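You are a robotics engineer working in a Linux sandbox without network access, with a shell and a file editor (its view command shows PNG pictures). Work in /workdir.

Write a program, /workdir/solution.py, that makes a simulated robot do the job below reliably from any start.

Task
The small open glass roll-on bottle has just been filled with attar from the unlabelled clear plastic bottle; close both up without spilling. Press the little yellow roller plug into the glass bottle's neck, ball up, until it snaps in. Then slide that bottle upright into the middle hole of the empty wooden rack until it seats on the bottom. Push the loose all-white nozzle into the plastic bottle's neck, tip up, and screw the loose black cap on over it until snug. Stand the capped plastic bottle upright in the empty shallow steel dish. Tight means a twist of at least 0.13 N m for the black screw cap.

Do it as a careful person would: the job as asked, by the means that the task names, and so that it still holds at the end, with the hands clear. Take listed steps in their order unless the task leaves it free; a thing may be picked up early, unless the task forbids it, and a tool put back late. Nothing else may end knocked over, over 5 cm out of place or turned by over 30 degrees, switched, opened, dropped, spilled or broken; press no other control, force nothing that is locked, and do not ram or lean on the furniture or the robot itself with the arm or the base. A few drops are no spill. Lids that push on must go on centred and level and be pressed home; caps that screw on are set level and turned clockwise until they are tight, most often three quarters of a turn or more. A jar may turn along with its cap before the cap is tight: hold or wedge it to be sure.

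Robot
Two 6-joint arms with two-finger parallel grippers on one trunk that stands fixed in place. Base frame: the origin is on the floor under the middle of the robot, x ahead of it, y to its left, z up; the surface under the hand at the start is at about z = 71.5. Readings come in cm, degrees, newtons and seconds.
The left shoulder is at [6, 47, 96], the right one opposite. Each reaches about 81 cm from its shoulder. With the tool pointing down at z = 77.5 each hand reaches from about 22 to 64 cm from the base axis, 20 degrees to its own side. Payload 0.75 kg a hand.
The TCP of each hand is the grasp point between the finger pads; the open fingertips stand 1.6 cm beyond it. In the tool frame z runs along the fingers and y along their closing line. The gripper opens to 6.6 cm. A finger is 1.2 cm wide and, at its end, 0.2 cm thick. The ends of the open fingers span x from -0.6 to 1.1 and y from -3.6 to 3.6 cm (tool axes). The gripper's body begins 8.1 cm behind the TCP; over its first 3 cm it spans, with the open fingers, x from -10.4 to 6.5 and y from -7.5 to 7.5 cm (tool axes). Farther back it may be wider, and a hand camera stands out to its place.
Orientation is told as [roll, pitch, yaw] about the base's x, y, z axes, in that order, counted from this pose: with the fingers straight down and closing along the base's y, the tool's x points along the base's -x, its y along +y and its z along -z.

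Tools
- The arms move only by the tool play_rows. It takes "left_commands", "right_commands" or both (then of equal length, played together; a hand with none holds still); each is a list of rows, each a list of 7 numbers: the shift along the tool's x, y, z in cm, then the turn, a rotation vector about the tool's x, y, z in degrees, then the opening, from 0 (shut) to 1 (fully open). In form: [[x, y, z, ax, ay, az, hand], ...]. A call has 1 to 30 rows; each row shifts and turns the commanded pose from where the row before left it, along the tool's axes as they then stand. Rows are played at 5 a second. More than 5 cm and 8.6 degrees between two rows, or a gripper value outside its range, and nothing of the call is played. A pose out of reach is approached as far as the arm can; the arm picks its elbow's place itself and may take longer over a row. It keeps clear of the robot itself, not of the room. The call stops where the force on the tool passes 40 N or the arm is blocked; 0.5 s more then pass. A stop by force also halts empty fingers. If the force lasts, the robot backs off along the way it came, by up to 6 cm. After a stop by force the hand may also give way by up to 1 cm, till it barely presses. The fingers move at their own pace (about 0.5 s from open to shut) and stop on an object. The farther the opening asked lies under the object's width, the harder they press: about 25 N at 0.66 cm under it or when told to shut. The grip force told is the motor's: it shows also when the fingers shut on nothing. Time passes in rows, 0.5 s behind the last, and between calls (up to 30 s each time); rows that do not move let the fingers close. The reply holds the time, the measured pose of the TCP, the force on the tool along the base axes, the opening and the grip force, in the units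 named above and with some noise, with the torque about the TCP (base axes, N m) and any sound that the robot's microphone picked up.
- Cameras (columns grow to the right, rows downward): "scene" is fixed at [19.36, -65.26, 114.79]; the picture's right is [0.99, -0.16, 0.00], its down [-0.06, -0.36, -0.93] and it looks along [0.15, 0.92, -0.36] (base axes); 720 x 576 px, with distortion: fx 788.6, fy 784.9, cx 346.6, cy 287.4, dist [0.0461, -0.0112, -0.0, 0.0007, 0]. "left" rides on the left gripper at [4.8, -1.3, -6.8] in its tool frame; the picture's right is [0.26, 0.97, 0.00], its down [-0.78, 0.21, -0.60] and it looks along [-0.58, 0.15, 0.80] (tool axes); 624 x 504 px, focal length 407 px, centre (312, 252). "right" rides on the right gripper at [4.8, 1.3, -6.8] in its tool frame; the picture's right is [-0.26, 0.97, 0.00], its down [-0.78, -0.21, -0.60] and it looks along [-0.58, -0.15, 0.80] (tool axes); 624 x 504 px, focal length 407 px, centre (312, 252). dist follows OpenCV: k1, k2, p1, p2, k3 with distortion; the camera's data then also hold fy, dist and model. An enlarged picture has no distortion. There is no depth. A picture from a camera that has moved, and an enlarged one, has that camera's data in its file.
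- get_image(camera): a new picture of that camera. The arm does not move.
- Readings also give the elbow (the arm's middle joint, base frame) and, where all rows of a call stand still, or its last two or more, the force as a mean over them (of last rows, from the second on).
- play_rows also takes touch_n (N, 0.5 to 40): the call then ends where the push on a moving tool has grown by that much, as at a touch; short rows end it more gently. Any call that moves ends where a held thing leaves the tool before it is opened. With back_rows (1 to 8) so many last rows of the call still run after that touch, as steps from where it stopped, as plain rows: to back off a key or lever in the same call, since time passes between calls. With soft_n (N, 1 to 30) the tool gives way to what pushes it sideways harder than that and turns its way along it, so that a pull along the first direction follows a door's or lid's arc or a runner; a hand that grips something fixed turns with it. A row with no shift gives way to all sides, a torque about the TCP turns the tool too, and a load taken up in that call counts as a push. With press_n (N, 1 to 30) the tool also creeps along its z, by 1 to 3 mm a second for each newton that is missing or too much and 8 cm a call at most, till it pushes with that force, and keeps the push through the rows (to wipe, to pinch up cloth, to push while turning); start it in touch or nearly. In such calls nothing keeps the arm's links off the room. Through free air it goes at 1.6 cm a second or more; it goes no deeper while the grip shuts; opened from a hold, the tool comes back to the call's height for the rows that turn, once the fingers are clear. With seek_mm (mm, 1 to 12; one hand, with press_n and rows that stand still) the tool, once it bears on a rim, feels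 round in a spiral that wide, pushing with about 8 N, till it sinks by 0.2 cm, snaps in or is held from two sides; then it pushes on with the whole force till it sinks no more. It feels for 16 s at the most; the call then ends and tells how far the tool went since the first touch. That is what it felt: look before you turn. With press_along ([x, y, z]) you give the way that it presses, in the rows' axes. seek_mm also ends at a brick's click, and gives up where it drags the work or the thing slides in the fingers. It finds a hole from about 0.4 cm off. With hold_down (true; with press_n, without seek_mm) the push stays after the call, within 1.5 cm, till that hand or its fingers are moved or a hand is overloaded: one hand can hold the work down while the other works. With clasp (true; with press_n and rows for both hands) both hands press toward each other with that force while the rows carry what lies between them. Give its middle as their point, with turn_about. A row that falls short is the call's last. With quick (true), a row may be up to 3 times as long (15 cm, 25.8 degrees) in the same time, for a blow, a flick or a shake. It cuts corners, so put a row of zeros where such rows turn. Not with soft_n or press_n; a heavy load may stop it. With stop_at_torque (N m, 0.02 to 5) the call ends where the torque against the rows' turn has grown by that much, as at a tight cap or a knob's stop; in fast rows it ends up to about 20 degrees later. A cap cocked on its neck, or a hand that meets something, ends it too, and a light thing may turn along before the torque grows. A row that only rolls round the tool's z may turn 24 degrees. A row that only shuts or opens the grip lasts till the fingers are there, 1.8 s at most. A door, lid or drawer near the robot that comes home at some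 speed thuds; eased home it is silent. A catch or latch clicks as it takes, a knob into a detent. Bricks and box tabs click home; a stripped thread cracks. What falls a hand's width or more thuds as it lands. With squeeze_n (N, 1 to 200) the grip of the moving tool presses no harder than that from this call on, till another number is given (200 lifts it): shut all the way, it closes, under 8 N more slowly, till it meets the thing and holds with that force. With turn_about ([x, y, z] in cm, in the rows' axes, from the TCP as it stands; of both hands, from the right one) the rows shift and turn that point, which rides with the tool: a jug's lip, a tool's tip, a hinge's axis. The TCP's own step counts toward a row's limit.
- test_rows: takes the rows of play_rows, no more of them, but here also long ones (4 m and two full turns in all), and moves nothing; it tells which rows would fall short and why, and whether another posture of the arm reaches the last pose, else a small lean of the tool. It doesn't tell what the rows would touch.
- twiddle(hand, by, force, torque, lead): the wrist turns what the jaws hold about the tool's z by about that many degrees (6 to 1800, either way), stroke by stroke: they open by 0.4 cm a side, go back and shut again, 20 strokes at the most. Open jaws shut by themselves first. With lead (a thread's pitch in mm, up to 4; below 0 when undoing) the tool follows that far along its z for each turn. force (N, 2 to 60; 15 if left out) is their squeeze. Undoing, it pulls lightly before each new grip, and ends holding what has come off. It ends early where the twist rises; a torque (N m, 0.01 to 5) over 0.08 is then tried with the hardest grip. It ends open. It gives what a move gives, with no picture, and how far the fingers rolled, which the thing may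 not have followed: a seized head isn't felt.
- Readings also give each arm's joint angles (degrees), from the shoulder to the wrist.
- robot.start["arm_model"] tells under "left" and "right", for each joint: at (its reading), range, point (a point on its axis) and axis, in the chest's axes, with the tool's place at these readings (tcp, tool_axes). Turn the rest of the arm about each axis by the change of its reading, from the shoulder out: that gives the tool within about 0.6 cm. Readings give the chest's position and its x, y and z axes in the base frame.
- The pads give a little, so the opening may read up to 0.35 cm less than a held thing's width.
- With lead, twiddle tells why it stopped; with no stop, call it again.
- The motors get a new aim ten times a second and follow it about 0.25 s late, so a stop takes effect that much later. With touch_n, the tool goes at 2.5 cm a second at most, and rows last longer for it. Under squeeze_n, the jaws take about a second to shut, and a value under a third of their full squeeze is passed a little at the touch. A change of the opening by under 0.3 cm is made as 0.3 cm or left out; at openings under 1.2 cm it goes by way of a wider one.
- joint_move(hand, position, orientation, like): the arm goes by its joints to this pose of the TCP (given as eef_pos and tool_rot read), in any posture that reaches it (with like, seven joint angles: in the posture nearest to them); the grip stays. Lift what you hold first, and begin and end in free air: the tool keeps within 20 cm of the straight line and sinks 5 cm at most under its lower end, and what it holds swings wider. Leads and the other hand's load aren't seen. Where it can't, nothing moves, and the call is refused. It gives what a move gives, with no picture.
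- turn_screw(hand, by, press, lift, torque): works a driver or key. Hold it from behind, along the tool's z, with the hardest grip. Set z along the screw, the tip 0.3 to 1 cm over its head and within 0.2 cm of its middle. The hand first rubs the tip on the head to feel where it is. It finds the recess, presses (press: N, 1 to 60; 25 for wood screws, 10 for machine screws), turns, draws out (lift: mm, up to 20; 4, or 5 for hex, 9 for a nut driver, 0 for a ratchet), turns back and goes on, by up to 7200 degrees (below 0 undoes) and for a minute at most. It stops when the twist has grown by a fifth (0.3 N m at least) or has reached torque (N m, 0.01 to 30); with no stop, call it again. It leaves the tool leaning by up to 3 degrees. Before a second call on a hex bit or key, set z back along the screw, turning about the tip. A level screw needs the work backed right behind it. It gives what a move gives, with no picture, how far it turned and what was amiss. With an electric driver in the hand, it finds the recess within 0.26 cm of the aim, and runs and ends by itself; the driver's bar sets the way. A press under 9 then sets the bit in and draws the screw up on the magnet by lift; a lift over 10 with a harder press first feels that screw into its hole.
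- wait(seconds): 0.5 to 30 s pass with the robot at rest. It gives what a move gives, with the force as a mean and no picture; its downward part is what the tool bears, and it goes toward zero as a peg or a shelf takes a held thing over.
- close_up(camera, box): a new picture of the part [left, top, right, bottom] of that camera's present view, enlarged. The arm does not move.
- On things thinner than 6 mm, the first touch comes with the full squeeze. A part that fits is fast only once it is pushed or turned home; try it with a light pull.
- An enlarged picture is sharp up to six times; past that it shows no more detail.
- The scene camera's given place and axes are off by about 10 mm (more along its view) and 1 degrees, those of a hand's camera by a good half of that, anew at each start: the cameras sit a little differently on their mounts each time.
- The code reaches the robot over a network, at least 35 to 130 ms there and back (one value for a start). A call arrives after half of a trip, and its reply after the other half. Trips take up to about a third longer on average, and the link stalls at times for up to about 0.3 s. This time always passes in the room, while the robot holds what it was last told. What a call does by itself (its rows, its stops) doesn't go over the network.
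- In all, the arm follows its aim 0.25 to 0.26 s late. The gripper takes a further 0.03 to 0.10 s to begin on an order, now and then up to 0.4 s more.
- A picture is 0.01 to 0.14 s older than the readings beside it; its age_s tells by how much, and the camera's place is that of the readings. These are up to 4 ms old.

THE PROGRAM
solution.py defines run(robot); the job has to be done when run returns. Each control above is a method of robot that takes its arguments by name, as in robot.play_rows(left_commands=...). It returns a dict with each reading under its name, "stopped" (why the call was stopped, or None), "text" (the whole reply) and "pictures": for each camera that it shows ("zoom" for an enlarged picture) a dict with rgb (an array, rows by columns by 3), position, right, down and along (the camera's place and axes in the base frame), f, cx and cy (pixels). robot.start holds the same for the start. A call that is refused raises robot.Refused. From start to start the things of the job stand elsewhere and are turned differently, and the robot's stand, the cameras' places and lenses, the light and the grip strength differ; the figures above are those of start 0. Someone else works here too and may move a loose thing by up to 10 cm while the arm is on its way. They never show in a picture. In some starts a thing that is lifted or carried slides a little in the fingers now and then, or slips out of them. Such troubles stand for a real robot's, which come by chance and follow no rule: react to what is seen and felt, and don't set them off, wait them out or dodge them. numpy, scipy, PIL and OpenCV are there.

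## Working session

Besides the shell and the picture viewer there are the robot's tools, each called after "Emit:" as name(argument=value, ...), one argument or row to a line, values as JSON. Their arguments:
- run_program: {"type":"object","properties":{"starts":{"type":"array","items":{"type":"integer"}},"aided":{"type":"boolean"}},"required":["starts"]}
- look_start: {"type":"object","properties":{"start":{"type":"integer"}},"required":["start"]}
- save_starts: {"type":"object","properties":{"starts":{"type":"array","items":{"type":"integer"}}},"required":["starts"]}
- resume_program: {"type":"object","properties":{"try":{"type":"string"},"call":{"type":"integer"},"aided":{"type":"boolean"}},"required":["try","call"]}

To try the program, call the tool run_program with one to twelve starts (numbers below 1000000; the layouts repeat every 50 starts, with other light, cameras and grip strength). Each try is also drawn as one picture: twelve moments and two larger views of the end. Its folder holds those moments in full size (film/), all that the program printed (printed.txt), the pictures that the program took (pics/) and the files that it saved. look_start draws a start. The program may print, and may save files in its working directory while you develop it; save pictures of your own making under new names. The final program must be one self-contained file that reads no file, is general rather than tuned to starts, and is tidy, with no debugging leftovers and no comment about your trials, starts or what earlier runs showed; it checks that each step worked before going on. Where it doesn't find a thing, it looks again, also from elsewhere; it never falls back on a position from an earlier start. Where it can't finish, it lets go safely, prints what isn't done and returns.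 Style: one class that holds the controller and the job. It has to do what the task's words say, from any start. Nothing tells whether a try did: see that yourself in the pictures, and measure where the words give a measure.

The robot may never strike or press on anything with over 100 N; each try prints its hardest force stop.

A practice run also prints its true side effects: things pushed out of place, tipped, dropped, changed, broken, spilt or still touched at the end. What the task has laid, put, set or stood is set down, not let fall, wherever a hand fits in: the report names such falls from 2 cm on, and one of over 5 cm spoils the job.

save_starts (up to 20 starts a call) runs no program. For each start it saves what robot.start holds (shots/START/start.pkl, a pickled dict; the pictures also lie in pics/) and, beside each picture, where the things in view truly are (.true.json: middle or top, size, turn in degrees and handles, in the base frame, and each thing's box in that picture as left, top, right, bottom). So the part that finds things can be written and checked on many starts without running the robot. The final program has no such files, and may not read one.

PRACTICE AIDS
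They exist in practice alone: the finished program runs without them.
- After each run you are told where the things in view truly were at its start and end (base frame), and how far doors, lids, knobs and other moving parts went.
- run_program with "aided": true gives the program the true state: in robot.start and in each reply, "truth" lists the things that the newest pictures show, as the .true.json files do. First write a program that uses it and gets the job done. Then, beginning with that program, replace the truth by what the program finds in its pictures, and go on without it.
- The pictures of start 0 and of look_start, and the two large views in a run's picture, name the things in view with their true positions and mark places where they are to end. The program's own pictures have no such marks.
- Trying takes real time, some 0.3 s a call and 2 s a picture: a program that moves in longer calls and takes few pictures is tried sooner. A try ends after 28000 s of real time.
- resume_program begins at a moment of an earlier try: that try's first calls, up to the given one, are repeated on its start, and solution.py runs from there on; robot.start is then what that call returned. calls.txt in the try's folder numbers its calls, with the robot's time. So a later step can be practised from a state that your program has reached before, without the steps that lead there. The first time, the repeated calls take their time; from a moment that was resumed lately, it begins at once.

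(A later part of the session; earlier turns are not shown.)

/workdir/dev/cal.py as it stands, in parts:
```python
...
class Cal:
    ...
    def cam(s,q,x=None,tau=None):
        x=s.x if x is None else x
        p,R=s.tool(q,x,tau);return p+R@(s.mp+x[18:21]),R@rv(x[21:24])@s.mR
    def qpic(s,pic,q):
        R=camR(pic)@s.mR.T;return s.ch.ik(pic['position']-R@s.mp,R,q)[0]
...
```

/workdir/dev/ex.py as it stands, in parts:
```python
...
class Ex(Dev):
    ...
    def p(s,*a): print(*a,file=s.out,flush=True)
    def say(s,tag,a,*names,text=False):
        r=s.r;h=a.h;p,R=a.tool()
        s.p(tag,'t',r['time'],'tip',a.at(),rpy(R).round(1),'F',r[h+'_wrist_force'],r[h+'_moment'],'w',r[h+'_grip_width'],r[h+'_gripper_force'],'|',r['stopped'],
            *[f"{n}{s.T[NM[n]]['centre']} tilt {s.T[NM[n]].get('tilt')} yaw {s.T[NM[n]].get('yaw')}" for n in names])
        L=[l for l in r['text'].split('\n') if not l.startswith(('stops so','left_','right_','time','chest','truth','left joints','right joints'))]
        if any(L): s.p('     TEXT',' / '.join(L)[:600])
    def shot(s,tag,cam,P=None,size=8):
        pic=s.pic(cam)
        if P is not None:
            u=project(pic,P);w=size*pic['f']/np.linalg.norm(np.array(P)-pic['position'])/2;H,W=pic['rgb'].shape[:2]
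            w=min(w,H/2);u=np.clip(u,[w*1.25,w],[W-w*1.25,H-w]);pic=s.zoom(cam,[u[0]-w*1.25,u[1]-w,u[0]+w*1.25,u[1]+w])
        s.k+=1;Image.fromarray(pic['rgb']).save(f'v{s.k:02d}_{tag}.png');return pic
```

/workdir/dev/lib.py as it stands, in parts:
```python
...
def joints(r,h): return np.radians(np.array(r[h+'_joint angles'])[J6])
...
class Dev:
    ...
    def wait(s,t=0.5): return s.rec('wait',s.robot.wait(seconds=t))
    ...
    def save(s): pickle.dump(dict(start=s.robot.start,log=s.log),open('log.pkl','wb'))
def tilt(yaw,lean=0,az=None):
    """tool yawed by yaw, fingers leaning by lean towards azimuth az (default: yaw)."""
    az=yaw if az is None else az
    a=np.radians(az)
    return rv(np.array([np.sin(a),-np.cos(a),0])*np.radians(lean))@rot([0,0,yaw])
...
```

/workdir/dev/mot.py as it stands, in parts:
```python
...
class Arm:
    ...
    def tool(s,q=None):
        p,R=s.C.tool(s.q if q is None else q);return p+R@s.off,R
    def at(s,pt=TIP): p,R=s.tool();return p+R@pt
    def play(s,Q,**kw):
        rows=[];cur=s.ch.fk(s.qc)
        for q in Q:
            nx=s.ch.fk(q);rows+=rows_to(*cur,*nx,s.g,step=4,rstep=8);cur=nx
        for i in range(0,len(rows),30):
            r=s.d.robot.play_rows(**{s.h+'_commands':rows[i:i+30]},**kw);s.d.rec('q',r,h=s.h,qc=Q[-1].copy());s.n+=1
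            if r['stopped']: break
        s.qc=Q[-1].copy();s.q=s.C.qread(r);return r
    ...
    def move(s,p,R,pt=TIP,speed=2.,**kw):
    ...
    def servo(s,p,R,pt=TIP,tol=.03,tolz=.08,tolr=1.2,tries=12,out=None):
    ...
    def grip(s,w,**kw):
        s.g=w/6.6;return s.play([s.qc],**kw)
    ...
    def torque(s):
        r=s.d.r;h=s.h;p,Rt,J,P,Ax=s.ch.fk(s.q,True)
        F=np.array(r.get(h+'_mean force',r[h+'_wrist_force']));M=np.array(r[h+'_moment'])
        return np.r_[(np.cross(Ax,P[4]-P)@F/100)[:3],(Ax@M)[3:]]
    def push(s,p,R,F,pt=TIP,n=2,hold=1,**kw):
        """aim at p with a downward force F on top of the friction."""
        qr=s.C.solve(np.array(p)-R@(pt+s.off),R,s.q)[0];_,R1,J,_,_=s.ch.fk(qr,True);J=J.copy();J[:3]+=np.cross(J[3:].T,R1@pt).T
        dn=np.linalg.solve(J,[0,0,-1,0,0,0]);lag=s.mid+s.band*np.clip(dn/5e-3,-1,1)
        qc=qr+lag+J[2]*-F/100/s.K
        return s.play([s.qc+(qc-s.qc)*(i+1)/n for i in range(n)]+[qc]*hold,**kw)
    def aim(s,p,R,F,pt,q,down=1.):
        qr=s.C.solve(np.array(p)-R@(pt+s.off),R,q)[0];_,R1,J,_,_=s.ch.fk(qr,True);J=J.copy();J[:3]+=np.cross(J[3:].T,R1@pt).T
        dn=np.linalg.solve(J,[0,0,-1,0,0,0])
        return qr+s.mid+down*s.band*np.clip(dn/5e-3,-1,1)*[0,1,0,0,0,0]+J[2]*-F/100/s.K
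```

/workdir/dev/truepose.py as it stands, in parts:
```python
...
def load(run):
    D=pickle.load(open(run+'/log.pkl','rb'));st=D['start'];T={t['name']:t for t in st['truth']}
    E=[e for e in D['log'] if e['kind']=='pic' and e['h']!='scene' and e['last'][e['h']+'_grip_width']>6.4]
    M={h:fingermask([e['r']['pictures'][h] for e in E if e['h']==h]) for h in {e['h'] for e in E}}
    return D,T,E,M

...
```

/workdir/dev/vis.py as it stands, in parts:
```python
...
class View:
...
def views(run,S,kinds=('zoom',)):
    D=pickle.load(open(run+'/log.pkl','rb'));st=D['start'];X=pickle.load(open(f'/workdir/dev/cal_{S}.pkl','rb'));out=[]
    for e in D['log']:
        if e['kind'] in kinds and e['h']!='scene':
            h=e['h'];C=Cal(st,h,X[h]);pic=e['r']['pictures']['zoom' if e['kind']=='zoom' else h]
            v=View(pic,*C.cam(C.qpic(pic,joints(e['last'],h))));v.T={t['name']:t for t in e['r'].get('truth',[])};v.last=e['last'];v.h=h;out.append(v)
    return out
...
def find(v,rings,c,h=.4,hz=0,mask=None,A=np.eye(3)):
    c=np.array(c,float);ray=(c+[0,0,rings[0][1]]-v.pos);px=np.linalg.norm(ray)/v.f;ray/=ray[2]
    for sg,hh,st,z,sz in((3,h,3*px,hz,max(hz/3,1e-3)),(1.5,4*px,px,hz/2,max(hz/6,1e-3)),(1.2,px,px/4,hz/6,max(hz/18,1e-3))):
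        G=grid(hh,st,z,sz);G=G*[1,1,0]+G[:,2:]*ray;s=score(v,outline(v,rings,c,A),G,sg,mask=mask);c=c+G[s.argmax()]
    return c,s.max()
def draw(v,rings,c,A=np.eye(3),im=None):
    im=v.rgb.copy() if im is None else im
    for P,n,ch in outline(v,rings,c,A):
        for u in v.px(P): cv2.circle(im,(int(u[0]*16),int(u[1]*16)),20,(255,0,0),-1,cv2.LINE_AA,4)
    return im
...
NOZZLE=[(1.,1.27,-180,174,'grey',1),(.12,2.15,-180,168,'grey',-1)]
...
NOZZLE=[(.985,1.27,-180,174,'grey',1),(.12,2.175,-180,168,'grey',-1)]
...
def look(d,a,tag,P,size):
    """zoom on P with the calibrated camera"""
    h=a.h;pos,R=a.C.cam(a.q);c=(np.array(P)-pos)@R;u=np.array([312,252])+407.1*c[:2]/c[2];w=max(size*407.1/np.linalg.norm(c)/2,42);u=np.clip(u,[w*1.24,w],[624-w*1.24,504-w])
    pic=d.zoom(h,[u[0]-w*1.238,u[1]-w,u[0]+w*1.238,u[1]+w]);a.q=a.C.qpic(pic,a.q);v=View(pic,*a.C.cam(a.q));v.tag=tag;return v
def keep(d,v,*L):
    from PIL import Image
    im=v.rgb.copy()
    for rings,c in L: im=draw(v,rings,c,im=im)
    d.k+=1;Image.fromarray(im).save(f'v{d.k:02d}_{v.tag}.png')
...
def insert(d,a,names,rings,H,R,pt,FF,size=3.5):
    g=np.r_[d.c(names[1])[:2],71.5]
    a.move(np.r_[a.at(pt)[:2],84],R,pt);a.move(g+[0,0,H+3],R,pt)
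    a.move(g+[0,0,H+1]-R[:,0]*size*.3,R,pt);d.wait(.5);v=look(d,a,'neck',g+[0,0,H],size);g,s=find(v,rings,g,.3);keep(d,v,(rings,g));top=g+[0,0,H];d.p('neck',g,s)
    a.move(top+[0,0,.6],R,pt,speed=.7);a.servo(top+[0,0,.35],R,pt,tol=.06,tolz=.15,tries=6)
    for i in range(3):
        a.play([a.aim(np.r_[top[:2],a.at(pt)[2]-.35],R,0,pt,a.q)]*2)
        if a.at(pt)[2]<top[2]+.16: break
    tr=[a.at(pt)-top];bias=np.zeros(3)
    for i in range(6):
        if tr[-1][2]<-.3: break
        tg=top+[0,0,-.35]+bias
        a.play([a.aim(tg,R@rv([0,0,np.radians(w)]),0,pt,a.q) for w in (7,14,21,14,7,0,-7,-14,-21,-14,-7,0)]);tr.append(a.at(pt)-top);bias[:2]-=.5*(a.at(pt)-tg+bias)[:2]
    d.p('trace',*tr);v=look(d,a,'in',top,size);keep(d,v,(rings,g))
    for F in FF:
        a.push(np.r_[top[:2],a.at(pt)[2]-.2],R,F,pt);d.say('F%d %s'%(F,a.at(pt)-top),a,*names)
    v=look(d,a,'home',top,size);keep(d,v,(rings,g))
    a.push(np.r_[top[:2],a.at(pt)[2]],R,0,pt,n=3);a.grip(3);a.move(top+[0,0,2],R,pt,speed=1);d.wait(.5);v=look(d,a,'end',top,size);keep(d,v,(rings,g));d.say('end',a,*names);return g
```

```bash
cd /workdir
cat > dev/a10.py <<'E'
from vis import *
from PIL import Image
V=views('/workdir/runs/022_start2',2) if 0 else None
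D=pickle.load(open('/workdir/runs/022_start2/log.pkl','rb'));st=pickle.load(open('/workdir/shots/2/start.pkl','rb'));X=pickle.load(open('/workdir/dev/cal_2.pkl','rb'))
V=[]
for e in D['log']:
    if e['kind']=='zoom' and e['h']=='right':
        C=Cal(st,'right',X['right']);pic=e['r']['pictures']['zoom'];q=C.qpic(pic,joints(e['last'],'right'));v=View(pic,*C.cam(q));v.tool=C.tool(q);V.append(v)
CAP=[(1.27,2.55,110,250,'grey',-1),(1.28,.02,-60,60,'grey',-1)]
ims=[]
for v in V[:2]:
    for rings in(CAP[:1],CAP[1:],CAP):
        c,s=find(v,rings,[33,-11,71.5]);print(c,s,v.tool[1].T@(c-v.tool[0]))
    ims.append(draw(v,CAP,c))
c,s=find(V[2],NOZZLE,[29.1,-3.6,79.55]);print(c,s,find(V[2],NOZZLE,c,.1,.3));ims.append(draw(V[2],NOZZLE,c))
Image.fromarray(np.hstack(ims)).save('/workdir/m1.png')
E
cd dev && python3 a10.py
```

```text
[ 32.95 -11.05  71.5 ] 0.9171686143417436 [ 0.25 -0.02  2.78]
[ 32.98 -11.    71.5 ] 0.36584384922295843 [ 0.19 -0.01  2.78]
[ 32.95 -11.05  71.5 ] 0.5884955647571969 [ 0.25 -0.02  2.78]
[ 33.01 -11.01  71.5 ] 0.8197155037178504 [0.24 0.03 2.8 ]
[ 33.05 -10.99  71.5 ] 0.4679758428199665 [0.2  0.02 2.8 ]
[ 33.02 -11.    71.5 ] 0.5985759896940743 [0.23 0.03 2.8 ]
[29.06 -3.63 79.55] 0.6941833545875521 (array([29.07, -3.63, 79.5 ]), np.float64(0.7001188376687046))
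```

View /workdir/m1.png

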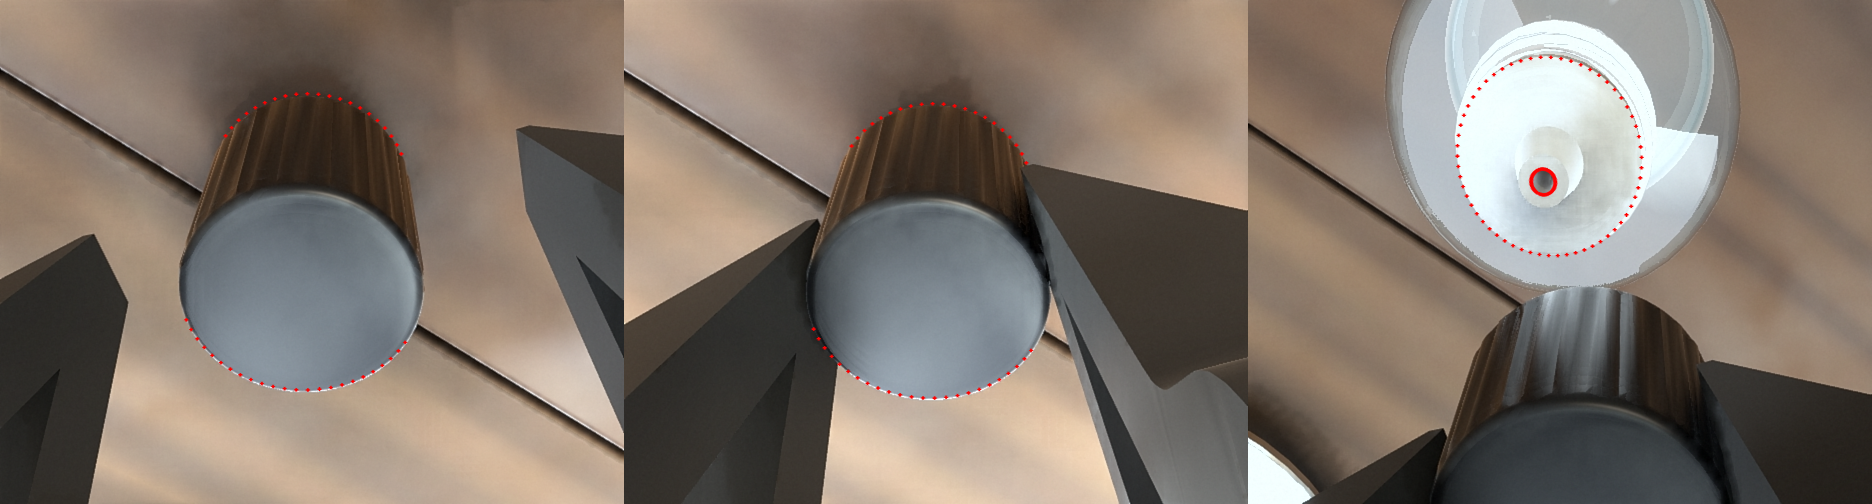

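```bash
cd /workdir && cat > solution.py <<'E'
import sys; sys.path.insert(0,'/workdir/dev')
from ex import *
from vis import *
def run(robot):
    np.set_printoptions(precision=2)
    L=pickle.load(open('/workdir/runs/022_start2/log.pkl','rb'))['log'];e=L[133-108]
    S=2;d=Ex(robot,S);h='right';a=Arm(d,h,S);a.qc=e['qc'];a.g=0
    pt=np.array([0.15,-0.02,2.89]);top=np.array([29.07,-3.63,80.65]);y=215;R=tilt(y)
    for k in range(4):
        a.move(top+[0,0,1.7],R,pt,speed=1)
        a.move(top+[0,0,1.7]-R[:,0]*2,R,pt);d.wait(.5);v=look(d,a,'neck',top,6);g,s=find(v,NOZZLE,np.r_[top[:2],79.55],.5);keep(d,v,(NOZZLE,g));d.p('neck',g,s);top[:2]=g[:2]
        a.move(top+[0,0,1.7],R,pt);a.move(top+[0,0,.8],R,pt,speed=.5);d.p(a.servo(top+[0,0,.5],R,pt,tol=.04,tolz=.12))
        for i in range(4):
            a.push(np.r_[top[:2],a.at(pt)[2]-.4],R,0,pt,n=1);d.say('down %s'%(a.at(pt)-top),a,'cap','plastic')
            if a.at(pt)[2]<top[2]-.6: break
        if a.at(pt)[2]<top[2]-.4: break
    else: return
    for stroke,FF in enumerate(([0]*3+[3]*4,[3]*7,[3,6,9,12,15,17,17])):
        for F in FF:
            z0=a.at(pt)[2];Q=[]
            for w in range(6):
                y-=7.5;Q.append(a.aim(np.r_[top[:2],z0-.2],tilt(y),F,pt,a.q+[0,0,0,0,0,np.radians(7.5*(w+1))]))
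            r=a.play(Q+[Q[-1]]*2);d.say('F%d turn %d %s q6 %.2f tau %.2f'%(F,y,a.at(pt)-top,np.degrees(a.qc[5]-a.q[5]),a.torque()[5]),a,'cap','plastic')
            if r['stopped']: d.save();return
        d.shot('end','scene',top,8)
        c=a.at(pt);a.play([a.aim(c-[0,0,.1],tilt(y),0,pt,a.q)]*2);a.grip(4);d.say('open',a,'cap','plastic');top[:2]=d.c('cap')[:2]
        if stroke==2: break
        for y in(-30,40,100,160,215): a.move(c,tilt(y),pt)
        c[:2]=top[:2];a.servo(c,tilt(y),pt,tol=.06,tolz=.2);a.grip(0);d.say('shut',a,'cap','plastic')
    a.move(c+[0,0,4],tilt(y),pt)
    d.save()
E
```

```text
(no output)
```

Emit:
resume_program(
  try="022_start2",
  call=133,
  aided=true,
)

```text
start 2: the program ran to its end; ended at 224 s after 59 calls; force stops 0; side effects: musk bottle/cap is still touched; picture: runs/025_start2/film.png
truly, at the start (base frame, cm): roller plug middle [38.0, 11.0, 72.3], turned -90.0 degrees; roll-on bottle middle [31.4, 4.3, 74.8], turned -174.0 degrees; third rack hole top [48.0, 11.0, 72.3], turned -90.0 degrees; plain plastic bottle middle [28.3, -2.3, 76.1], turned 171.0 degrees; steel drip dish middle [44.1, -6.0, 72.4], turned 89.0 degrees; black screw cap middle [33.0, -11.0, 72.8], turned -90.0 degrees; white nozzle middle [33.0, 15.0, 72.6], turned -90.0 degrees; tester card middle [53.0, -14.0, 71.5], turned -95.0 degrees; small glass beaker middle [54.0, -28.0, 74.4], turned -90.0 degrees; bottle rack middle [48.0, 11.0, 73.0], turned -90.0 degrees; small steel funnel middle [64.0, -23.5, 73.5], turned -90.0 degrees
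truly, at the end (base frame, cm): roller plug middle [37.0, 12.6, 72.4], turned -100.0 degrees; roll-on bottle middle [40.3, 12.0, 72.4], turned -99.0 degrees; third rack hole top [48.0, 11.0, 72.3], turned -90.0 degrees; plain plastic bottle middle [29.1, -3.6, 76.1], turned -179.0 degrees; steel drip dish middle [44.1, -6.0, 72.4], turned 89.0 degrees; black screw cap middle [29.0, -3.4, 82.2], turned 74.0 degrees; white nozzle middle [29.1, -3.6, 80.7], turned -89.0 degrees; bottle rack middle [48.0, 11.0, 73.0], turned -90.0 degrees; tester card middle [53.0, -14.0, 71.5], turned -95.0 degrees; small glass beaker middle [54.0, -28.0, 74.4], turned -90.0 degrees; gold cap middle [50.0, 50.2, 73.0], turned -90.0 degrees; gold cap middle [51.0, 53.1, 73.0], turned -90.0 degrees; felt pen middle [51.4, 26.1, 71.9], turned 8.0 degrees; gold cap middle [52.5, 51.0, 73.0], turned -90.0 degrees; steel cap dish middle [52.5, 51.0, 72.3], turned -90.0 degrees; gold cap middle [54.0, 53.1, 73.0], turned -90.0 degrees
```

```bash
cd /workdir && cat runs/025_start2/o.txt | sed 's/tip \[[^]]*\] \[[^]]*\]//' | cut -c1-300
```

```text
neck [29.05 -3.65 79.55] 0.8626665469789014
(5, array([-0.03, -0.01,  0.07,  0.  ,  0.  , -0.01]))
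down [ 0.09 -0.05 -0.04] t 178.7  F [-1.2, -2.3, 8.1] [-0.15, 0.08, 0.0] w 2.44 32.9 | None cap[29.1, -3.6, 82.0] tilt 1 yaw 74.0 plastic[29.1, -3.6, 76.1] tilt 0 yaw -179.0
down [ 0.1  -0.03 -0.05] t 179.8  F [0.4, 1.3, 14.3] [-0.72, 0.32, -0.04] w 2.44 33.1 | None cap[29.1, -3.6, 82.0] tilt 1 yaw 74.0 plastic[29.1, -3.6, 76.1] tilt 0 yaw -179.0
down [ 0.1  -0.02 -0.05] t 180.8  F [0.4, -0.5, 14.1] [-0.74, 0.31, -0.04] w 2.44 33.1 | None cap[29.1, -3.6, 82.0] tilt 1 yaw 74.0 plastic[29.1, -3.6, 76.1] tilt 0 yaw -179.0
down [ 0.1  -0.01 -0.05] t 181.9  F [0.5, 0.2, 13.9] [-0.73, 0.33, -0.07] w 2.44 33.0 | None cap[29.1, -3.6, 82.0] tilt 1 yaw 74.0 plastic[29.1, -3.6, 76.1] tilt 0 yaw -179.0
neck [29.04 -3.67 79.55] 0.8469143304397023
(3, array([ 0.01,  0.  ,  0.01,  0.  , -0.  , -0.  ]))
down [0.   0.1  0.36] t 190.9  F [1.6, 6.0, 7.1] [-0.45, 0.09, 0.01] w 2.41 33.4 | None cap[29.0, -3.5, 82.3] tilt 0 yaw 74.0 plastic[29.1, -3.7, 76.1] tilt 0 yaw -179.0
down [0.02 0.11 0.23] t 191.9  F [1.3, 5.0, 9.4] [-0.53, 0.17, -0.04] w 2.41 32.8 | None cap[29.0, -3.5, 82.2] tilt 0 yaw 74.0 plastic[29.1, -3.7, 76.1] tilt 0 yaw -179.0
down [0.05 0.13 0.19] t 193.0  F [3.4, 8.5, 12.0] [-0.65, 0.25, -0.02] w 2.41 33.0 | None cap[29.0, -3.5, 82.2] tilt 0 yaw 74.0 plastic[29.1, -3.6, 76.1] tilt 0 yaw -179.0
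down [0.05 0.13 0.19] t 194.1  F [2.5, 7.7, 12.1] [-0.72, 0.2, -0.02] w 2.41 33.2 | None cap[29.0, -3.5, 82.2] tilt 0 yaw 74.0 plastic[29.1, -3.6, 76.1] tilt 0 yaw -179.0
neck [29.05 -3.66 79.55] 0.8600990728223575
(6, array([-0.01, -0.03,  0.04,  0.01, -0.01,  0.  ]))
down [ 0.01  0.04 -0.06] t 206.0  F [3.8, 7.4, 8.6] [-0.46, 0.19, -0.1] w 2.41 33.0 | None cap[29.0, -3.6, 81.9] tilt 0 yaw 74.0 plastic[29.1, -3.6, 76.1] tilt 0 yaw -179.0
down [ 0.04  0.09 -0.08] t 207.0  F [3.9, 9.4, 15.4] [-0.84, 0.38, -0.11] w 2.41 33.0 | None cap[29.0, -3.5, 81.9] tilt 0 yaw 74.0 plastic[29.1, -3.6, 76.1] tilt 0 yaw -179.0
down [ 0.04  0.09 -0.08] t 208.1  F [3.7, 8.3, 15.6] [-0.81, 0.29, -0.1] w 2.41 33.4 | None cap[29.0, -3.5, 81.9] tilt 0 yaw 74.0 plastic[29.1, -3.6, 76.1] tilt 0 yaw -179.0
down [ 0.04  0.11 -0.08] t 209.1  F [3.9, 7.5, 14.6] [-0.8, 0.35, -0.11] w 2.41 33.0 | None cap[29.0, -3.5, 81.9] tilt 0 yaw 74.0 plastic[29.1, -3.6, 76.1] tilt 0 yaw -179.0
neck [29.04 -3.65 79.55] 0.848316287148286
(5, array([ 0.03,  0.01, -0.02,  0.01, -0.  ,  0.  ]))
down [0.08 0.22 0.27] t 220.4  F [1.4, 4.7, 5.2] [-0.43, 0.16, 0.01] w 2.41 33.5 | None cap[29.0, -3.4, 82.3] tilt 0 yaw 74.0 plastic[29.1, -3.6, 76.1] tilt 0 yaw -179.0
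down [0.09 0.24 0.22] t 221.5  F [3.6, 7.6, 6.2] [-0.57, 0.23, -0.07] w 2.41 33.1 | None cap[29.0, -3.4, 82.2] tilt 0 yaw 74.0 plastic[29.1, -3.6, 76.1] tilt 0 yaw -179.0
down [0.1  0.25 0.18] t 222.5  F [2.1, 4.1, 11.8] [-0.68, 0.28, -0.03] w 2.44 33.2 | None cap[29.0, -3.4, 82.2] tilt 1 yaw 74.0 plastic[29.1, -3.6, 76.1] tilt 0 yaw -179.0
down [0.1  0.25 0.16] t 223.6  F [-0.1, 1.9, 9.8] [-0.53, 0.22, -0.03] w 2.44 32.7 | None cap[29.0, -3.4, 82.2] tilt 1 yaw 74.0 plastic[29.1, -3.6, 76.1] tilt 0 yaw -179.0
```

```bash
cd /workdir
python3 - <<'E'
s=open('/workdir/solution.py').read()
a=s.index("        for i in range(4):\n            a.push");b=s.index("        if a.at(pt)[2]<top[2]-.4: break")
s=s[:a]+'''        bias=np.zeros(3)
        for i in range(6):
            tg=np.r_[top[:2],a.at(pt)[2]-.45]+bias
            a.play([a.aim(tg,R@rv([0,0,np.radians(w)]),0,pt,a.q) for w in (7,14,21,14,7,0,-7,-14,-21,-14,-7,0)]);bias[:2]-=.5*(a.at(pt)-top)[:2]
            d.say('twist %s'%(a.at(pt)-top),a,'cap','plastic')
            if a.at(pt)[2]<top[2]-.4: break
'''+s[b:]
s=s.replace("y=215;R","y=205;R").replace("160,215)","160,205)")
open('/workdir/solution.py','w').write(s)
E
```

```text
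(no output)
```

Emit:
resume_program(
  try="022_start2",
  call=133,
  aided=true,
)

```text
start 2: the program ran to its end; ended at 282 s after 63 calls; force stops 0; side effects: none; picture: runs/026_start2/film.png
truly, at the start (base frame, cm): roller plug middle [38.0, 11.0, 72.3], turned -90.0 degrees; roll-on bottle middle [31.4, 4.3, 74.8], turned -174.0 degrees; third rack hole top [48.0, 11.0, 72.3], turned -90.0 degrees; plain plastic bottle middle [28.3, -2.3, 76.1], turned 171.0 degrees; steel drip dish middle [44.1, -6.0, 72.4], turned 89.0 degrees; black screw cap middle [33.0, -11.0, 72.8], turned -90.0 degrees; white nozzle middle [33.0, 15.0, 72.6], turned -90.0 degrees; tester card middle [53.0, -14.0, 71.5], turned -95.0 degrees; small glass beaker middle [54.0, -28.0, 74.4], turned -90.0 degrees; bottle rack middle [48.0, 11.0, 73.0], turned -90.0 degrees; small steel funnel middle [64.0, -23.5, 73.5], turned -90.0 degrees
truly, at the end (base frame, cm): roller plug middle [37.0, 12.6, 72.4], turned -100.0 degrees; roll-on bottle middle [40.3, 12.0, 72.4], turned -99.0 degrees; third rack hole top [48.0, 11.0, 72.3], turned -90.0 degrees; plain plastic bottle middle [29.8, -2.9, 76.1], turned 59.0 degrees; steel drip dish middle [44.1, -6.0, 72.4], turned 89.0 degrees; black screw cap middle [29.8, -2.9, 80.8], turned -157.0 degrees; bottle rack middle [48.0, 11.0, 73.0], turned -90.0 degrees; tester card middle [53.0, -14.0, 71.5], turned -95.0 degrees; small glass beaker middle [54.0, -28.0, 74.4], turned -90.0 degrees; gold cap middle [50.0, 50.2, 73.0], turned -90.0 degrees; gold cap middle [51.0, 53.1, 73.0], turned -90.0 degrees; felt pen middle [51.4, 26.1, 71.9], turned 8.0 degrees; gold cap middle [52.5, 51.0, 73.0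], turned -90.0 degrees; steel cap dish middle [52.5, 51.0, 72.3], turned -90.0 degrees; gold cap middle [54.0, 53.1, 73.0], turned -90.0 degrees; gold cap middle [55.0, 50.2, 73.0], turned -90.0 degrees
```

```bash
cd /workdir && cat runs/026_start2/o.txt | sed 's/tip \[[^]]*\] \[[^]]*\]//' | cut -c1-300
```

```text
neck [29.04 -3.65 79.55] 0.8629624421046382
(5, array([ 0.02,  0.01,  0.07,  0.  , -0.01,  0.  ]))
twist [0.27 0.29 0.23] t 181.0  F [1.5, 3.4, 10.6] [-0.52, 0.19, 0.07] w 2.44 32.6 | None cap[29.2, -3.3, 82.2] tilt 0 yaw 65.0 plastic[29.2, -3.6, 76.1] tilt 0 yaw -175.0
twist [ 0.17  0.09 -0.14] t 184.2  F [1.1, 1.5, 6.7] [-0.43, 0.27, -0.04] w 2.44 32.8 | None cap[29.1, -3.5, 82.0] tilt 3 yaw 63.0 plastic[29.2, -3.7, 76.1] tilt 0 yaw -179.0
twist [ 0.13  0.08 -0.44] t 187.3  F [2.6, 4.7, 5.6] [-0.45, 0.11, 0.03] w 2.44 33.3 | None cap[29.0, -3.5, 81.7] tilt 3 yaw 64.0 plastic[29.1, -3.5, 76.1] tilt 0 yaw -176.0
F0 turn 160 [ 0.15  0.05 -0.79] q6 0.47 tau -0.07 t 189.6  F [-5.4, -8.7, 2.3] [0.01, -0.05, 0.07] w 2.44 33.1 | None cap[29.1, -3.5, 81.3] tilt 3 yaw 19.0 plastic[28.8, -3.6, 76.2] tilt 3 yaw 144.0
F0 turn 115 [ 0.07  0.05 -0.83] q6 0.47 tau -0.06 t 191.9  F [-8.8, -16.7, 5.6] [-0.06, -0.04, 0.05] w 2.44 33.3 | None cap[29.1, -3.5, 81.3] tilt 3 yaw -26.0 plastic[28.8, -3.4, 76.2] tilt 3 yaw 122.0
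F0 turn 70 [ 0.29  0.22 -0.83] q6 0.49 tau -0.11 t 194.2  F [2.0, 6.1, 9.8] [-0.72, 0.11, 0.07] w 2.44 32.7 | None cap[29.3, -3.3, 81.3] tilt 3 yaw -71.0 plastic[29.2, -3.0, 76.2] tilt 3 yaw 101.0
F3 turn 25 [ 0.19  0.32 -0.91] q6 0.34 tau -0.05 t 196.5  F [2.5, 5.3, 12.3] [-0.41, 0.19, 0.04] w 2.44 33.0 | None cap[29.3, -3.3, 81.2] tilt 3 yaw -117.0 plastic[29.3, -3.0, 76.2] tilt 3 yaw 94.0
F3 turn -20 [ 0.16  0.43 -0.95] q6 0.49 tau -0.02 t 198.8  F [3.1, 6.6, 12.3] [-0.41, 0.26, 0.01] w 2.44 33.1 | None cap[29.2, -3.2, 81.2] tilt 3 yaw -162.0 plastic[29.4, -3.0, 76.2] tilt 3 yaw 88.0
F3 turn -65 [ 0.28  0.51 -1.01] q6 0.17 tau 0.11 t 201.1  F [8.6, 14.4, 12.4] [-0.29, 0.51, -0.1] w 2.44 33.0 | None cap[29.3, -3.1, 81.1] tilt 2 yaw 153.0 plastic[29.5, -3.1, 76.1] tilt 2 yaw 84.0
F3 turn -110 [ 0.41  0.48 -1.07] q6 0.40 tau 0.03 t 203.4  F [3.0, 5.8, 10.6] [0.28, 0.24, 0.0] w 2.41 32.8 | None cap[29.4, -3.2, 81.1] tilt 2 yaw 108.0 plastic[29.5, -3.2, 76.1] tilt 1 yaw 80.0
open t 206.2  F [-8.2, -15.0, 1.8] [0.31, -0.05, 0.0] w 4.03 0.2 | None cap[29.6, -3.3, 81.1] tilt 0 yaw 107.0 plastic[29.6, -3.3, 76.1] tilt 0 yaw 79.0
shut t 223.9  F [10.3, 20.6, 0.2] [-0.39, 0.2, -0.02] w 2.49 33.4 | None cap[29.6, -3.3, 81.1] tilt 0 yaw 107.0 plastic[29.6, -3.3, 76.1] tilt 0 yaw 79.0
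F3 turn 160 [-0.03 -0.2  -1.08] q6 0.33 tau -0.01 t 226.4  F [0.2, 1.4, 11.7] [-0.58, 0.42, 0.0] w 2.49 33.4 | None cap[29.6, -3.4, 81.0] tilt 0 yaw 62.0 plastic[29.6, -3.4, 76.1] tilt 0 yaw 73.0
F3 turn 115 [-0.04 -0.13 -1.11] q6 0.28 tau -0.10 t 228.7  F [1.1, 1.7, 14.2] [-0.64, 0.38, 0.08] w 2.49 33.3 | None cap[29.6, -3.4, 81.0] tilt 1 yaw 17.0 plastic[29.6, -3.4, 76.1] tilt 0 yaw 72.0
F3 turn 70 [-0.02 -0.1  -1.16] q6 0.34 tau -0.01 t 231.0  F [-4.7, -8.7, 8.4] [0.38, -0.02, 0.03] w 2.49 33.1 | None cap[29.6, -3.4, 80.9] tilt 0 yaw -28.0 plastic[29.6, -3.4, 76.1] tilt 0 yaw 71.0
F3 turn 25 [-0.01 -0.06 -1.18] q6 0.60 tau -0.08 t 233.3  F [-3.2, -6.8, 10.5] [0.19, -0.06, 0.09] w 2.49 32.9 | None cap[29.5, -3.3, 80.9] tilt 1 yaw -72.0 plastic[29.5, -3.4, 76.1] tilt 0 yaw 70.0
F3 turn -20 [ 0.06 -0.04 -1.24] q6 0.52 tau -0.05 t 235.6  F [6.9, 13.8, 14.4] [-0.57, 0.45, 0.04] w 2.49 33.1 | None cap[29.6, -3.3, 80.9] tilt 1 yaw -118.0 plastic[29.5, -3.3, 76.1] tilt 0 yaw 69.0
F3 turn -65 [ 0.01  0.25 -1.27] q6 0.59 tau -0.09 t 237.9  F [6.8, 15.7, 11.8] [-0.43, 0.15, 0.08] w 2.49 33.3 | None cap[29.5, -3.0, 80.9] tilt 0 yaw -162.0 plastic[29.5, -3.0, 76.1] tilt 0 yaw 33.0
F3 turn -110 [ 0.33  0.07 -1.26] q6 0.20 tau -0.02 t 240.2  F [9.6, 14.2, 13.7] [-0.51, 0.31, 0.0] w 2.49 32.9 | None cap[29.9, -3.1, 80.9] tilt 0 yaw 152.0 plastic[29.9, -3.1, 76.1] tilt 0 yaw -10.0
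open t 242.9  F [-9.4, -18.1, 1.2] [0.45, -0.2, 0.01] w 3.97 0.0 | None cap[29.9, -3.1, 80.9] tilt 0 yaw 152.0 plastic[29.9, -3.1, 76.1] tilt 0 yaw -10.0
shut t 261.7  F [9.9, 17.6, -0.7] [-0.2, 0.0, 0.05] w 2.52 33.1 | None cap[29.9, -3.0, 80.9] tilt 0 yaw 152.0 plastic[29.9, -3.1, 76.1] tilt 0 yaw -10.0
F3 turn 160 [-0.14  0.07 -1.27] q6 0.24 tau -0.02 t 264.0  F [-1.0, 1.0, 9.9] [-0.4, 0.28, 0.01] w 2.52 33.3 | None cap[29.7, -3.0, 80.9] tilt 0 yaw 108.0 plastic[29.7, -3.0, 76.1] tilt 0 yaw -54.0
F6 turn 115 [-0.16 -0.02 -1.29] q6 0.66 tau -0.09 t 266.3  F [-4.0, -7.0, 12.3] [0.01, -0.07, 0.09] w 2.52 32.9 | None cap[29.7, -3.0, 80.9] tilt 0 yaw 63.0 plastic[29.7, -3.0, 76.1] tilt 0 yaw -99.0
F9 turn 70 [-0.12 -0.12 -1.3 ] q6 0.91 tau -0.10 t 268.6  F [-4.7, -9.7, 17.4] [-0.19, 0.09, 0.09] w 2.52 32.7 | None cap[29.8, -3.2, 80.8] tilt 0 yaw 18.0 plastic[29.8, -3.2, 76.1] tilt 0 yaw -141.0
F12 turn 25 [-0.16  0.01 -1.3 ] q6 0.75 tau -0.12 t 270.9  F [4.1, 7.9, 24.3] [-0.68, 0.46, 0.11] w 2.52 33.5 | None cap[29.7, -3.1, 80.8] tilt 0 yaw -27.0 plastic[29.7, -3.1, 76.1] tilt 0 yaw 179.0
F15 turn -20 [-0.1   0.12 -1.32] q6 0.92 tau -0.21 t 273.2  F [0.8, 2.0, 28.1] [-0.26, 0.16, 0.21] w 2.52 33.7 | None cap[29.8, -3.0, 80.8] tilt 0 yaw -72.0 plastic[29.8, -3.0, 76.1] tilt 0 yaw 138.0
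F17 turn -65 [ 0.    0.25 -1.36] q6 1.01 tau -0.21 t 275.5  F [6.5, 13.6, 30.1] [-0.35, 0.22, 0.2] w 2.52 33.6 | None cap[29.9, -2.8, 80.8] tilt 0 yaw -116.0 plastic[29.9, -2.8, 76.1] tilt 0 yaw 100.0
F17 turn -110 [-0.02  0.14 -1.47] q6 1.17 tau -0.22 t 277.8  F [6.9, 12.6, 29.0] [-0.24, 0.2, 0.22] w 2.49 33.0 | None cap[29.8, -2.9, 80.8] tilt 0 yaw -156.0 plastic[29.8, -2.9, 76.1] tilt 0 yaw 60.0
open t 280.4  F [3.5, 6.3, 5.6] [-0.44, 0.15, 0.06] w 4.0 0.1 | None cap[29.8, -2.9, 80.8] tilt 0 yaw -157.0 plastic[29.8, -2.9, 76.1] tilt 0 yaw 59.0
```

```bash
cd /workdir
python3 - <<'E'
import json,glob,collections,numpy as np
D=collections.defaultdict(list)
for S in range(50):
    T={}
    for f in glob.glob(f'shots/{S}/pics/*.true.json'):
        for t in json.load(open(f))['things']:
            if 'centre' in t: T[(t['name'],tuple(t['centre']))]=t
    p=[t for t in T.values() if t['name']=='bottle rack']
    if not p: continue
    c=np.array(p[0]['centre'])*[1,1,0]
    for t in T.values():
        r=np.array(t['centre'])-c
        D[(t['name'],tuple(np.round(r[:2]/6)) if t['name'] not in('roll-on bottle','plain plastic bottle','steel drip dish') else 0)].append((r,t.get('size')))
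for k,v in sorted(D.items(),key=lambda kv:kv[1][0][0][0]):
    r=np.array([a for a,b in v]);print(k[0],len(v),r.min(0).round(1),r.max(0).round(1),v[0][1])
E
cat dev/a5.py
```

```text
plain plastic bottle 50 [-26.2 -29.4  76.1] [-6.9 -4.3 76.1] [4.6, 4.6, 9.2]
tester card 5 [-17.  -61.   71.5] [-17.  -61.   71.5] [8.5, 5.5, 0.1]
black screw cap 50 [-15.  -22.   72.8] [-15.  -22.   72.8] [2.6, 2.6, 2.6]
white nozzle 50 [-15.    4.   72.6] [-15.    4.   72.6] [2.0, 2.0, 2.2]
roller plug 50 [-10.    0.   72.3] [-10.    0.   72.3] [1.2, 1.2, 1.6]
roll-on bottle 50 [-28.4 -17.7  74.8] [-6.7  7.  74.8] [1.8, 1.8, 6.6]
steel drip dish 50 [ -4.5 -28.3  72.4] [ -3.5 -16.2  72.4] [10.0, 10.0, 1.7]
bottle rack 50 [ 0.  0. 73.] [ 0.  0. 73.] [19.2, 5.2, 3.1]
gold cap 17 [ 2.  39.2 73. ] [ 3.  42.1 73. ] [1.8, 1.8, 2.2]
felt pen 39 [ 3.4 15.1 71.9] [ 3.4 15.1 71.9] [0.9, 0.8, 7.8]
gold cap 16 [ 4.5 39.2 73. ] [ 7. 40. 73.] [1.8, 1.8, 2.2]
steel cap dish 5 [ 4.5 40.  72.3] [ 4.5 40.  72.3] [10.0, 10.0, 1.6]
tester card 46 [  5.  -25.   71.5] [  5.  -25.   71.5] [8.5, 5.5, 0.1]
small glass beaker 36 [  6.  -39.   74.4] [  6.  -39.   74.4] [4.4, 4.4, 5.9]
sponge 11 [  8.  -50.5  72.8] [  8.  -50.5  72.8] None
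syringe plunger 35 [10.4 14.3 72.4] [10.4 14.4 72.4] None
syringe 34 [10.5 16.2 72.4] [10.6 16.2 72.4] [1.8, 2.9, 8.6]
small steel funnel 19 [ 16.  -34.5  73.5] [ 16.  -34.5  73.5] [4.1, 3.9, 4.0]
atomiser button 5 [ 26.  -40.   81.3] [ 26.  -40.   81.3] None
import sys; sys.path.insert(0,'/workdir/dev')
from cal import *
from scipy.ndimage import map_coordinates as mc, gaussian_filter1d as gf
import cv2
obs=[]
for run,s in(('008_start0',0),('005_start0',0),('005_start2',2)):
    D=pickle.load(open(f'runs/{run}/log.pkl','rb'));X=pickle.load(open(f'dev/cal_{s}.pkl','rb'));C={h:Cal(D['start'],h,X[h]) for h in X}
    L=[e for e in D['log'] if e['kind']=='zoom' and e['h']=='right'][:4] if run[2]=='8' else [e for e in D['log'] if e['kind']=='pic']
    if run[2]=='5': L=L[16:25]+L[43:52]
    for e in L:
        h=e['h'];p=list(e['r']['pictures'].values())[0];c=C[h];x=X[h]
        obs.append((s,h,p,c.mp+x[18:21],rv(x[21:24])@c.mR,e['last'][h+'_grip_width']))
# per finger: outer near edge base, A_out, A_in, B_in, far inner base   (x, y beyond half opening, z)
G=np.array([[[1.9,1.9,-2.4],[.6,.15,1.6],[.6,0,1.6],[-.6,0,1.6],[-1.9,.15,-2.4]]]*2)
keys=[(0,'left'),(0,'right'),(2,'left'),(2,'right')]
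def pts(G,w):
    P=[];T=[]
    for k,sg in enumerate((1,-1)):
        V=G[k].copy();V[:,1]=sg*(V[:,1]+w/2)
        for a,b,t in((0,1,np.linspace(.3,.95,14)),(1,2,np.array([.5])),(2,3,np.linspace(.15,.85,8)),(3,4,np.linspace(.05,.7,14))):
            P.append(V[a]+(V[b]-V[a])*t[:,None]);T.append(np.tile(unit(V[b]-V[a])*sg,(len(t),1)))
    return np.vstack(P),np.vstack(T)
def meas(G,dm,W):
    M=[]
    for s,h,p,pos,R,w in obs:
        pos=pos+dm[keys.index((s,h))];P,T=pts(G,w);k=p['f']/407
        u=project(p,P,pos,R)-.5;t=project(p,P+.01*T,pos,R)-.5-u;t/=np.linalg.norm(t,axis=1)[:,None];n=np.c_[-t[:,1],t[:,0]]
        I=np.log(cv2.GaussianBlur(p['rgb'].max(2).astype(np.float32),(0,0),.8)*1.+150);ss=np.arange(-W*k,W*k,.25);U=u[:,None]+n[:,None]*ss[:,None]
        v=mc(I,[U[...,1],U[...,0]],order=1,mode='nearest');e=gf(v,3,axis=1,order=1,mode='nearest')
        i=e.argmax(1);j=np.arange(len(u));q=U[j,i];M.append((q,n,(e[j,i]>.006)&(q>2).all(1)&(q<[621,501]).all(1),k))
    return M
dm=np.zeros((4,3))
for W in(18,8,4,2.5,2):
    M=meas(G,dm,W)
    def f(x):
        GG=G+x[:30].reshape(2,5,3);o=[]
        for (s,h,p,pos,R,w),(q,n,ok,k) in zip(obs,M):
            pos=pos+(dm+x[30:].reshape(4,3))[keys.index((s,h))]
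            o.append(((project(p,pts(GG,w)[0],pos,R)-.5-q)*n).sum(1)[ok]/k)
        return np.r_[np.concatenate(o),x[:30]*2,(GG[:,[0,4],2]+2.4).ravel()*50,(GG[:,1,2]-GG[:,2,2])*50,(dm.ravel()+x[30:])*(60 if W>5 else 15)]
    r=least_squares(f,np.zeros(42),loss='soft_l1',f_scale=.3,max_nfev=15);G=G+r.x[:30].reshape(2,5,3);dm+=r.x[30:].reshape(4,3)
    print(W,np.median(abs(r.fun)),len(r.fun))
np.set_printoptions(precision=3);print(G[0],G[1],dm,sep='\n')
out=[]
for s,h,p,pos,R,w in [obs[i] for i in(0,3,4,11,25,38)]:
    im=p['rgb'].copy()
    for u in project(p,pts(G,w)[0],pos+dm[keys.index((s,h))],R)-.5: cv2.circle(im,(int(u[0]*16),int(u[1]*16)),20,(0,255,0),-1,cv2.LINE_AA,4)
    out.append(im[60:400])
cv2.imwrite('m1.png',np.vstack([np.hstack(out[:3]),np.hstack(out[3:])])[...,::-1])
```

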